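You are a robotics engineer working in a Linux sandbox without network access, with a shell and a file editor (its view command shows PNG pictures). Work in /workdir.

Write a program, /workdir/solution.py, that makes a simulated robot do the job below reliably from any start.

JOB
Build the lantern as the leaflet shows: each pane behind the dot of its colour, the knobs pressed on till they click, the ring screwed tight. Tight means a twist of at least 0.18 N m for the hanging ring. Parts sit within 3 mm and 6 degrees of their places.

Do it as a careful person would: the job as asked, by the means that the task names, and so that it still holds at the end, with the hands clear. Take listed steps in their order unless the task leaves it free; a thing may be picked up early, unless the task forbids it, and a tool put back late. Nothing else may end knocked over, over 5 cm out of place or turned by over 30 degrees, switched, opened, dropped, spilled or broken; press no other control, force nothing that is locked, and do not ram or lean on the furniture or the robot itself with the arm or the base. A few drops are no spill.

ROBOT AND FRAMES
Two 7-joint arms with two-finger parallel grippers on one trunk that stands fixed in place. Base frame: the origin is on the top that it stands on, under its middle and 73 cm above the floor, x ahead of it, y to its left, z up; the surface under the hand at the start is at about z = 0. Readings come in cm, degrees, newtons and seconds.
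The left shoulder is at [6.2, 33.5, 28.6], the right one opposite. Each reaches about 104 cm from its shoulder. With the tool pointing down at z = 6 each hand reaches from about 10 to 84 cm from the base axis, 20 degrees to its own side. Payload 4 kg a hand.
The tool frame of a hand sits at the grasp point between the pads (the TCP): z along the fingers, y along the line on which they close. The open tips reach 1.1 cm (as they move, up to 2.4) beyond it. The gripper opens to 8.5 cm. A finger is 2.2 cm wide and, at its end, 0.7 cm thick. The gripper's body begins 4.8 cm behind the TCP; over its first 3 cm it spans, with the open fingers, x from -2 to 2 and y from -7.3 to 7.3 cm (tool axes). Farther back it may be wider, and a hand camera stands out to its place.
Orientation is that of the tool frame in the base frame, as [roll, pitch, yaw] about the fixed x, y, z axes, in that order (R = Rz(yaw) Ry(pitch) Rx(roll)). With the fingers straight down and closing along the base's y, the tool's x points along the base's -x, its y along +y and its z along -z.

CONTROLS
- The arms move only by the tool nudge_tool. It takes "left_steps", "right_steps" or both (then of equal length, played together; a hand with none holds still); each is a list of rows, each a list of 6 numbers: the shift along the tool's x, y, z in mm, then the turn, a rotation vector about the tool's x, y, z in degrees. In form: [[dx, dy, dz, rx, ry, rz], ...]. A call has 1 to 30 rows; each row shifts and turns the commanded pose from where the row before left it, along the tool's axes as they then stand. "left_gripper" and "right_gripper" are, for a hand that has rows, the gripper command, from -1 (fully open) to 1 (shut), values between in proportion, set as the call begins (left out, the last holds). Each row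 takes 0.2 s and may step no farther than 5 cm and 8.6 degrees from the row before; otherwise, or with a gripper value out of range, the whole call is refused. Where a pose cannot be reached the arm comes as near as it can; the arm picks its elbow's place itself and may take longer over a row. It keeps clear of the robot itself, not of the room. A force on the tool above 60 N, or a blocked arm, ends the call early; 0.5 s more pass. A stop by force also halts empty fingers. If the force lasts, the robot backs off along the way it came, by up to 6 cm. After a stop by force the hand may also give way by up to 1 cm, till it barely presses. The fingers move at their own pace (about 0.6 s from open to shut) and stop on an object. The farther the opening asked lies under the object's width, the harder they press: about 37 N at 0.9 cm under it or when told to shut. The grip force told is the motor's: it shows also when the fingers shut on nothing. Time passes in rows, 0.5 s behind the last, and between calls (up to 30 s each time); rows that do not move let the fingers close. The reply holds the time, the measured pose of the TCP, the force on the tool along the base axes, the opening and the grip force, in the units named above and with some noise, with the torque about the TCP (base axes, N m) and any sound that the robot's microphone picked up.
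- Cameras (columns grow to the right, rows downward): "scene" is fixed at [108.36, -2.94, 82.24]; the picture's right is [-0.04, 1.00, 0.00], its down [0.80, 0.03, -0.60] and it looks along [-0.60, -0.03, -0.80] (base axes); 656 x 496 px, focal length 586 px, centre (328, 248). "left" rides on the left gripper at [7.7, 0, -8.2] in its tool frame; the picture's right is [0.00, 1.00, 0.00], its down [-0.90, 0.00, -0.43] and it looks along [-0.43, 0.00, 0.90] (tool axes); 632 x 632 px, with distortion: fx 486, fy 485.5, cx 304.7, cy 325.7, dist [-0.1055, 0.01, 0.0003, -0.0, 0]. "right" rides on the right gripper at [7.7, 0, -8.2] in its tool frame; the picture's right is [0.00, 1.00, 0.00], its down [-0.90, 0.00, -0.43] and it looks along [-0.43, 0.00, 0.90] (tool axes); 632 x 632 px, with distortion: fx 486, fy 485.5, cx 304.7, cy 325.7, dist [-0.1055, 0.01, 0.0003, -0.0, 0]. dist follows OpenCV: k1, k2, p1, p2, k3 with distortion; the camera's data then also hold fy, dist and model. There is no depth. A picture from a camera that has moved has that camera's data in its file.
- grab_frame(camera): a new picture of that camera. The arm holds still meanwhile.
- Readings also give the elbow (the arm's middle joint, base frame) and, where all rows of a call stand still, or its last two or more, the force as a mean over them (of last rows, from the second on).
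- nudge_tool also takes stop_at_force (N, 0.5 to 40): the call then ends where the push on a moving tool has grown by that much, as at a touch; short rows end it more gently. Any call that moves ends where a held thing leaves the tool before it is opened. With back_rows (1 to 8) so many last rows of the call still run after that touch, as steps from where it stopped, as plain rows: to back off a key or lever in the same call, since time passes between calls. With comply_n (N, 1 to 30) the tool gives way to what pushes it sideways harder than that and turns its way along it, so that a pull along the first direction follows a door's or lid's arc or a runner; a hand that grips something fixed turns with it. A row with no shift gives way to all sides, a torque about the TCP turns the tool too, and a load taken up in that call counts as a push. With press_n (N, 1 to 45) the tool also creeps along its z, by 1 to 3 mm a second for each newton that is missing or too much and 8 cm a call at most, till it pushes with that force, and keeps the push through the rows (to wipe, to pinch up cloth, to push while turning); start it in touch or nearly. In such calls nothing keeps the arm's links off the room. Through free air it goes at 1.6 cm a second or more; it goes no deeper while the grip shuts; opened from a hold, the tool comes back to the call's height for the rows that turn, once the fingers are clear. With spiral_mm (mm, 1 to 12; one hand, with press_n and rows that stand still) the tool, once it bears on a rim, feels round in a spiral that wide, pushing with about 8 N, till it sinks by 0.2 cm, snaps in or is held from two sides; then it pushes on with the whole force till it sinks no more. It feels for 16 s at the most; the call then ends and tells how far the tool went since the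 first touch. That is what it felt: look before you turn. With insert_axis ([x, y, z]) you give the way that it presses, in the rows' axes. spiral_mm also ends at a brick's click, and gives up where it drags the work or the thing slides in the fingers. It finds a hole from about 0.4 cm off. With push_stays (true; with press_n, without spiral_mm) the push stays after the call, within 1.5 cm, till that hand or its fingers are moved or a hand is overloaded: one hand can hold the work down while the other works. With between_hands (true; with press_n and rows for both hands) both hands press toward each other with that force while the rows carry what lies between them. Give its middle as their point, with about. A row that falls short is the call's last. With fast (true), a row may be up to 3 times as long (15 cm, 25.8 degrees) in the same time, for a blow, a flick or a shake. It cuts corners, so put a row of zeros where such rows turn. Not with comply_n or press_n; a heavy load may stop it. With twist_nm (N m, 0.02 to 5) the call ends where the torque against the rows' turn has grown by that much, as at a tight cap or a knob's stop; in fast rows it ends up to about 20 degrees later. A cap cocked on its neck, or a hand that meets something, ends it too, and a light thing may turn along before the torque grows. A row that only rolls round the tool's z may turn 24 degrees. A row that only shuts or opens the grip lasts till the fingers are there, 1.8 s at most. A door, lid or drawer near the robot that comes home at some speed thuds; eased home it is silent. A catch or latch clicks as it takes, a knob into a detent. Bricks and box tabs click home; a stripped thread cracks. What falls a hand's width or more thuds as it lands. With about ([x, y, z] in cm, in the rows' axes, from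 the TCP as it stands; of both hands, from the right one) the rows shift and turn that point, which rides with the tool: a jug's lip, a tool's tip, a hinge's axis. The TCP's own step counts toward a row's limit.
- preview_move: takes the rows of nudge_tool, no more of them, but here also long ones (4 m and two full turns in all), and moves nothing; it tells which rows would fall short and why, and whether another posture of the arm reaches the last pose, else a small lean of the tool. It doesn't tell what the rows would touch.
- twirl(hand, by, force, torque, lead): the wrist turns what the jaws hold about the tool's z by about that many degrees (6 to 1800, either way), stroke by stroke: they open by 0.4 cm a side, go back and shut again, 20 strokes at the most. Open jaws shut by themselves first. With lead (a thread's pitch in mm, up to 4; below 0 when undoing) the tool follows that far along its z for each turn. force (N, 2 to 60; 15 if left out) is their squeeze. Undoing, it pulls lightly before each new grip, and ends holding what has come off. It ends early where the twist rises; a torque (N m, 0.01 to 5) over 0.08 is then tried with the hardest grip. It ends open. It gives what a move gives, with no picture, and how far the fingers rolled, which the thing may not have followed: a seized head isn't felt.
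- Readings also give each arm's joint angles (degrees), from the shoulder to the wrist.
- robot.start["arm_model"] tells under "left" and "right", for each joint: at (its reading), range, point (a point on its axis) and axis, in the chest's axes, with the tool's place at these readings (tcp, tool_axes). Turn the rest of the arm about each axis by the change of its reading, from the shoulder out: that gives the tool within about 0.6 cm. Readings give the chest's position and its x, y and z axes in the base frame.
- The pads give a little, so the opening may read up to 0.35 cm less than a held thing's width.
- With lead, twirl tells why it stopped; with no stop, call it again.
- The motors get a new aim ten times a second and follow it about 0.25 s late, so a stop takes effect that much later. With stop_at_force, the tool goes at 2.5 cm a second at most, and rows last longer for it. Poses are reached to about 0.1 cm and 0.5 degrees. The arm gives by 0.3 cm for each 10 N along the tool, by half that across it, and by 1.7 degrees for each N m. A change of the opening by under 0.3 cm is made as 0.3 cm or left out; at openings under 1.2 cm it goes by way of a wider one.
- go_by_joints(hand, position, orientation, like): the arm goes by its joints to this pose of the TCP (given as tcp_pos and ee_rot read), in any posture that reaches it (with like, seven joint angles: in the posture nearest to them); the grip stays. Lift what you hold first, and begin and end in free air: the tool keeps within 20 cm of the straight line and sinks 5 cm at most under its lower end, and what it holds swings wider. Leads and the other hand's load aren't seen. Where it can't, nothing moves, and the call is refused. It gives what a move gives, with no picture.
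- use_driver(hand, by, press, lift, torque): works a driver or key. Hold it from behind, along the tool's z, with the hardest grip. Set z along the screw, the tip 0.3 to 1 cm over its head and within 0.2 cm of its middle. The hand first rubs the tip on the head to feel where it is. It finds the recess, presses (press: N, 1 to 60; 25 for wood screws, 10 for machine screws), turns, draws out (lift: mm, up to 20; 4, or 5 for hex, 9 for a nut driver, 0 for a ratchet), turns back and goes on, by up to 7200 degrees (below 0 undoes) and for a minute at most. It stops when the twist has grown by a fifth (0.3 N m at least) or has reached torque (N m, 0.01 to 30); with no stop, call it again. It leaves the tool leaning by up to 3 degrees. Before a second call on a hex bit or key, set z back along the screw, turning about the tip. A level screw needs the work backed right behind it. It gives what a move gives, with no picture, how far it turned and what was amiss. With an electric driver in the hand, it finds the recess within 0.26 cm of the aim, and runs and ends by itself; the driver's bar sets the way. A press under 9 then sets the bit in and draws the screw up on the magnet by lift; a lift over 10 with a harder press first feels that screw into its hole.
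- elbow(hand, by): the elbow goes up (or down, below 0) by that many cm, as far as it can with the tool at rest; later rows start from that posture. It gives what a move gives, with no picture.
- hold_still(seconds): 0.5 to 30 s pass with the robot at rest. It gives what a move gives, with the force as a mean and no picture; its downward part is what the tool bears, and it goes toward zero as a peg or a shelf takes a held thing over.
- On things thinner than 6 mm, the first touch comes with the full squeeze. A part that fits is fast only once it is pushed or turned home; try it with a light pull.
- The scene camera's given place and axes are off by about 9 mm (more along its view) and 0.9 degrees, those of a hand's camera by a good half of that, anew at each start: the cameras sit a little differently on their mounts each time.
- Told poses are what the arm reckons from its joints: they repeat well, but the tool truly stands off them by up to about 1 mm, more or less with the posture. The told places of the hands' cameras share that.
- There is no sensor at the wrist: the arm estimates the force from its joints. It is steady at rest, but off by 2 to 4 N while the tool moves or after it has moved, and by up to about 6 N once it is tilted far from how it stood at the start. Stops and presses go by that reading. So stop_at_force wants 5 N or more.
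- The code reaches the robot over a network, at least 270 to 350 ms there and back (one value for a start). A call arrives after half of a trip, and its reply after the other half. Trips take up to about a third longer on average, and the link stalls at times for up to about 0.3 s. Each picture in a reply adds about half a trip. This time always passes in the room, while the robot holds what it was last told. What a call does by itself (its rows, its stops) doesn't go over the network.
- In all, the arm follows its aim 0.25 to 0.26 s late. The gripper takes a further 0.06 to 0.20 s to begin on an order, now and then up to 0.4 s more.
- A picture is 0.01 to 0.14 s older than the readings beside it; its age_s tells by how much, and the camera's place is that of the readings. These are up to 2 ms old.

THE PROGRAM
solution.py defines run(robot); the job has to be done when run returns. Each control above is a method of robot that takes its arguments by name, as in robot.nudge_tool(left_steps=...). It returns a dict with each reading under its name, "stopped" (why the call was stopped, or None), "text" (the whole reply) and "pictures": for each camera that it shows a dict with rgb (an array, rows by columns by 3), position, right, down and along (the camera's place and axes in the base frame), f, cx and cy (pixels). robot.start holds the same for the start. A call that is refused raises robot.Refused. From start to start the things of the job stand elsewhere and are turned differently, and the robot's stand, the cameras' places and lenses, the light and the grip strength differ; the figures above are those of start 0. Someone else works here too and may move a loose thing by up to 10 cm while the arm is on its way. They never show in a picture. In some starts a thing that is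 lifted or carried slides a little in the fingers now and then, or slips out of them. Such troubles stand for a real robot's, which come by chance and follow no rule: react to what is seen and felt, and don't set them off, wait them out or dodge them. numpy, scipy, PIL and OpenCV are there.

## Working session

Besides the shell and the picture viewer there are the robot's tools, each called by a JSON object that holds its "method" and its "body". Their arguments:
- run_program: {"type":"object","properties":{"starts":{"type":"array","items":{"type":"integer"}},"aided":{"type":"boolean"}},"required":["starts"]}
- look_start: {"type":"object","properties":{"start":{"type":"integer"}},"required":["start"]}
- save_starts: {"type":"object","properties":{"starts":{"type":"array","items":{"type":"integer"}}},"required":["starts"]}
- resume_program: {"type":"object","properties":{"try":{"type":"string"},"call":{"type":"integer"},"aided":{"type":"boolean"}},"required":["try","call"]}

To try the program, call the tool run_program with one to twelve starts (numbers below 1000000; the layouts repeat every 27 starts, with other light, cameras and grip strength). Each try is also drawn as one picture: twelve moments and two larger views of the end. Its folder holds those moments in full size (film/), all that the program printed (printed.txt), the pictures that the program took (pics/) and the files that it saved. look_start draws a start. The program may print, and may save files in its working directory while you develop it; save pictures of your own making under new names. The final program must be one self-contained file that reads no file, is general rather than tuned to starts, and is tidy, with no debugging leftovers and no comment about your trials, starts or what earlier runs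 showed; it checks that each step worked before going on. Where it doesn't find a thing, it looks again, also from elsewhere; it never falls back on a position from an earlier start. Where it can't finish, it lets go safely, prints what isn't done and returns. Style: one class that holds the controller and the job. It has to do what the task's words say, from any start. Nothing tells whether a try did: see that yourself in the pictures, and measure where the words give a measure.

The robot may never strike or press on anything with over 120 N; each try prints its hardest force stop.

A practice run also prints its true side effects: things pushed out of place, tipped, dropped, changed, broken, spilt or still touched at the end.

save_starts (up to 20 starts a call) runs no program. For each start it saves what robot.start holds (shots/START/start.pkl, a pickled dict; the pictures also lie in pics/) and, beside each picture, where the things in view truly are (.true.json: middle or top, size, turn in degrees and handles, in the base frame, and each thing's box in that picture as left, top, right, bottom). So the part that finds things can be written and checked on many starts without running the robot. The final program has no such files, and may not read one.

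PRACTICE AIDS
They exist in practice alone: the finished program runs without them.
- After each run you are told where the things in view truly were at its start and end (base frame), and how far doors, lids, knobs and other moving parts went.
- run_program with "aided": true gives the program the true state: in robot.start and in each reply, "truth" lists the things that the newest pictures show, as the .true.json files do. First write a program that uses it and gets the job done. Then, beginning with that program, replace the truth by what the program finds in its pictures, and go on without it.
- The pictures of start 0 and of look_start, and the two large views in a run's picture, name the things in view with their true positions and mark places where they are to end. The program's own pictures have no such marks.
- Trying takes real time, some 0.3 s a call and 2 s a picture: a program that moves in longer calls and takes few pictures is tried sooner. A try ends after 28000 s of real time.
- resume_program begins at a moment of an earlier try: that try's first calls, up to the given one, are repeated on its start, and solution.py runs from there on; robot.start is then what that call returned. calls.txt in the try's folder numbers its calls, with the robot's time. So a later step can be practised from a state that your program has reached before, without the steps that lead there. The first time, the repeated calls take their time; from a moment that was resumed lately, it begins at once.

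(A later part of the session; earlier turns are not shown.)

View /workdir/tmp/s.png

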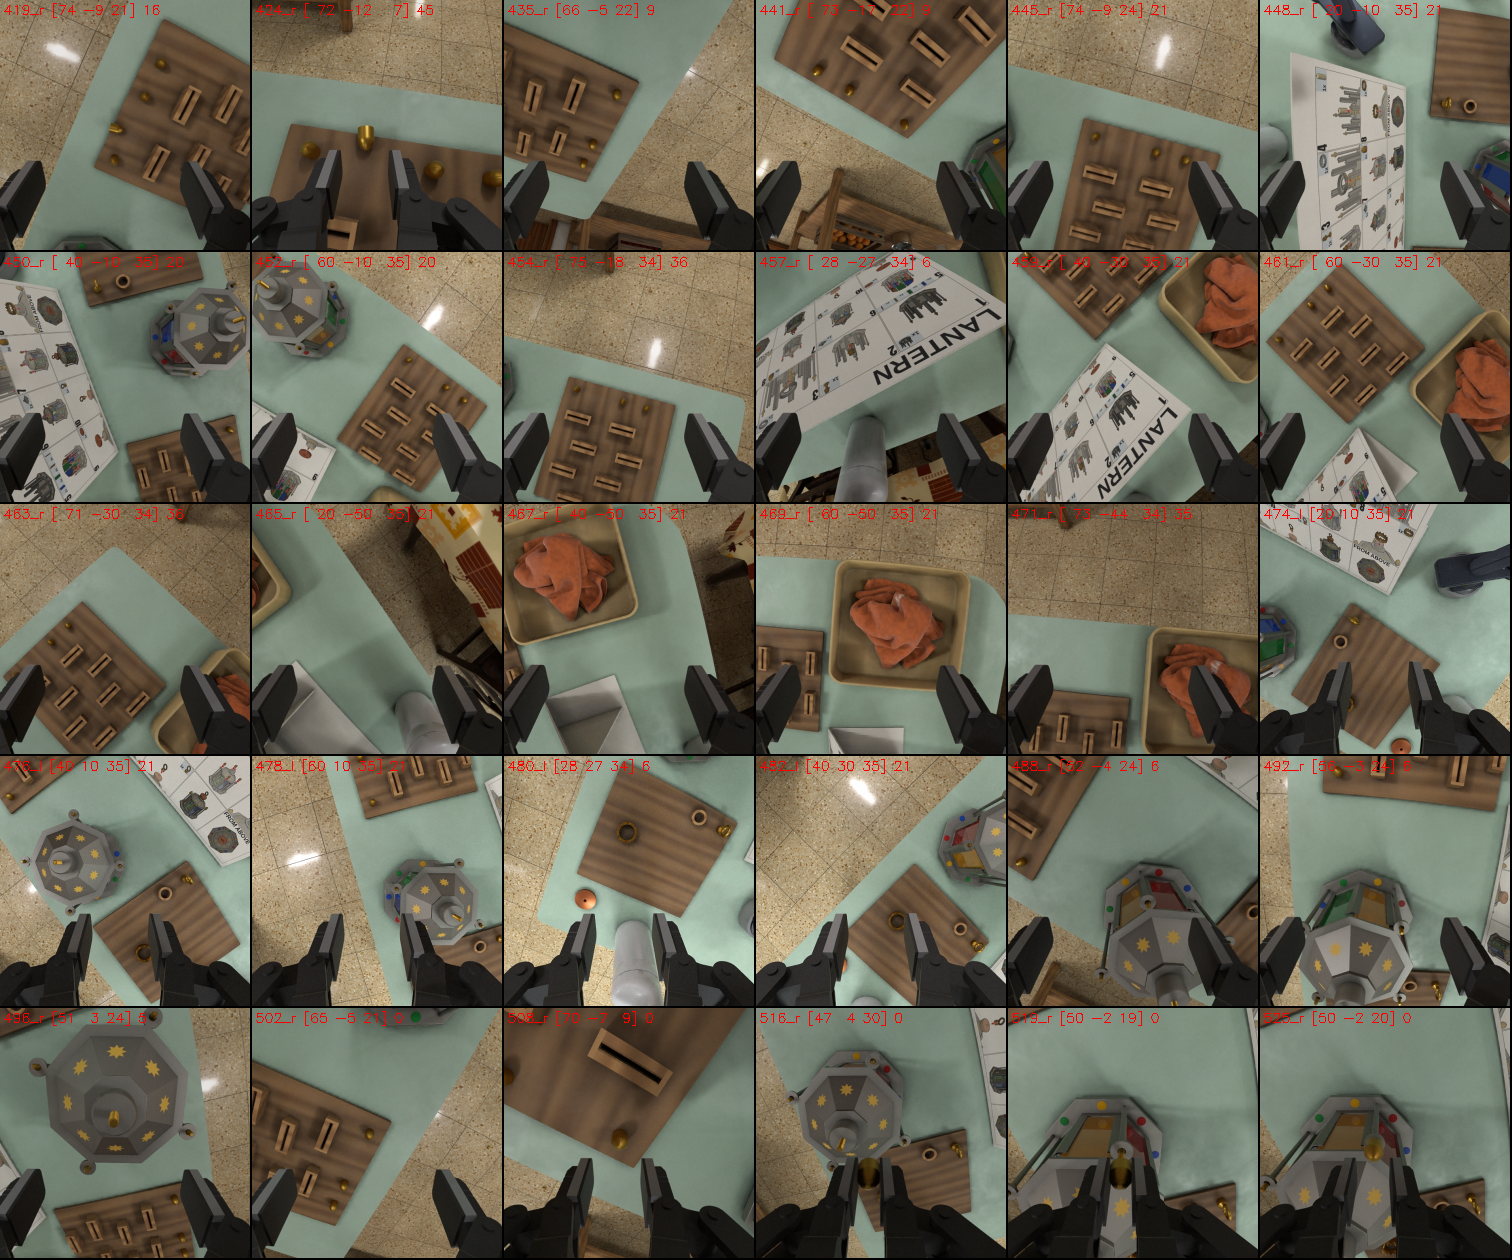

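```bash
cd /workdir && python3 tmp/v5.py "{50058:(43.1,-3.2),50059:(48.5,.8),50060:(47.9,-9.9),50061:(45.1,-10.4),50062:(52.4,-10),50063:(45,-10.7),50065:(51.2,-.9),50066:(47.2,-8.1),50067:(44.5,-2.4),50069:(48.6,-1),50075:(45.9,-5.5)}" 043
```

```text
(no output)
```

View /workdir/tmp/s.png

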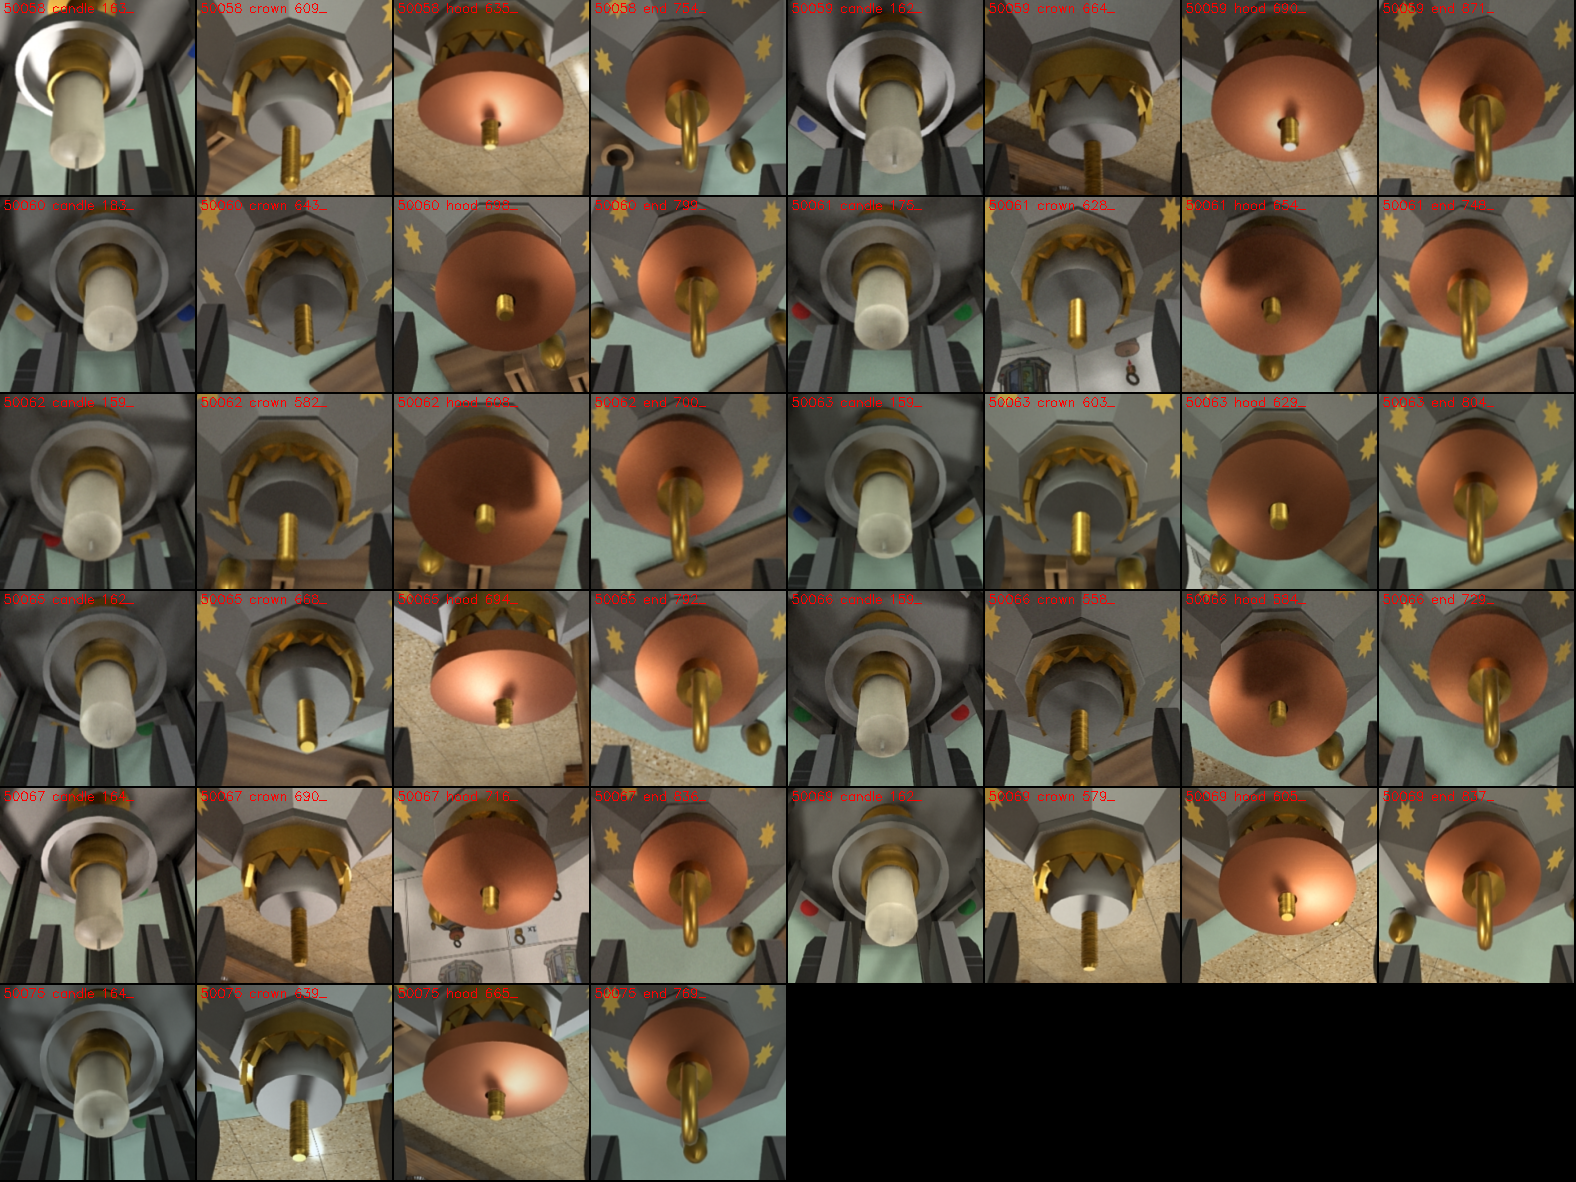

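```bash
cd /workdir && cmp solution.py runs/043_start50075/solution.py && echo same && grep -c '^class ' solution.py && grep -nE "open\(|pickle|truth|DBG|500[0-9][0-9]" solution.py; grep -l "Not sure" runs/043_*/printed.txt; grep -c "left the tool" runs/043_*/printed.txt | grep -v ':0'
```

```text
same
1
runs/043_start50059/printed.txt:1
runs/043_start50060/printed.txt:2
runs/043_start50067/printed.txt:1
runs/043_start50068/printed.txt:1
```

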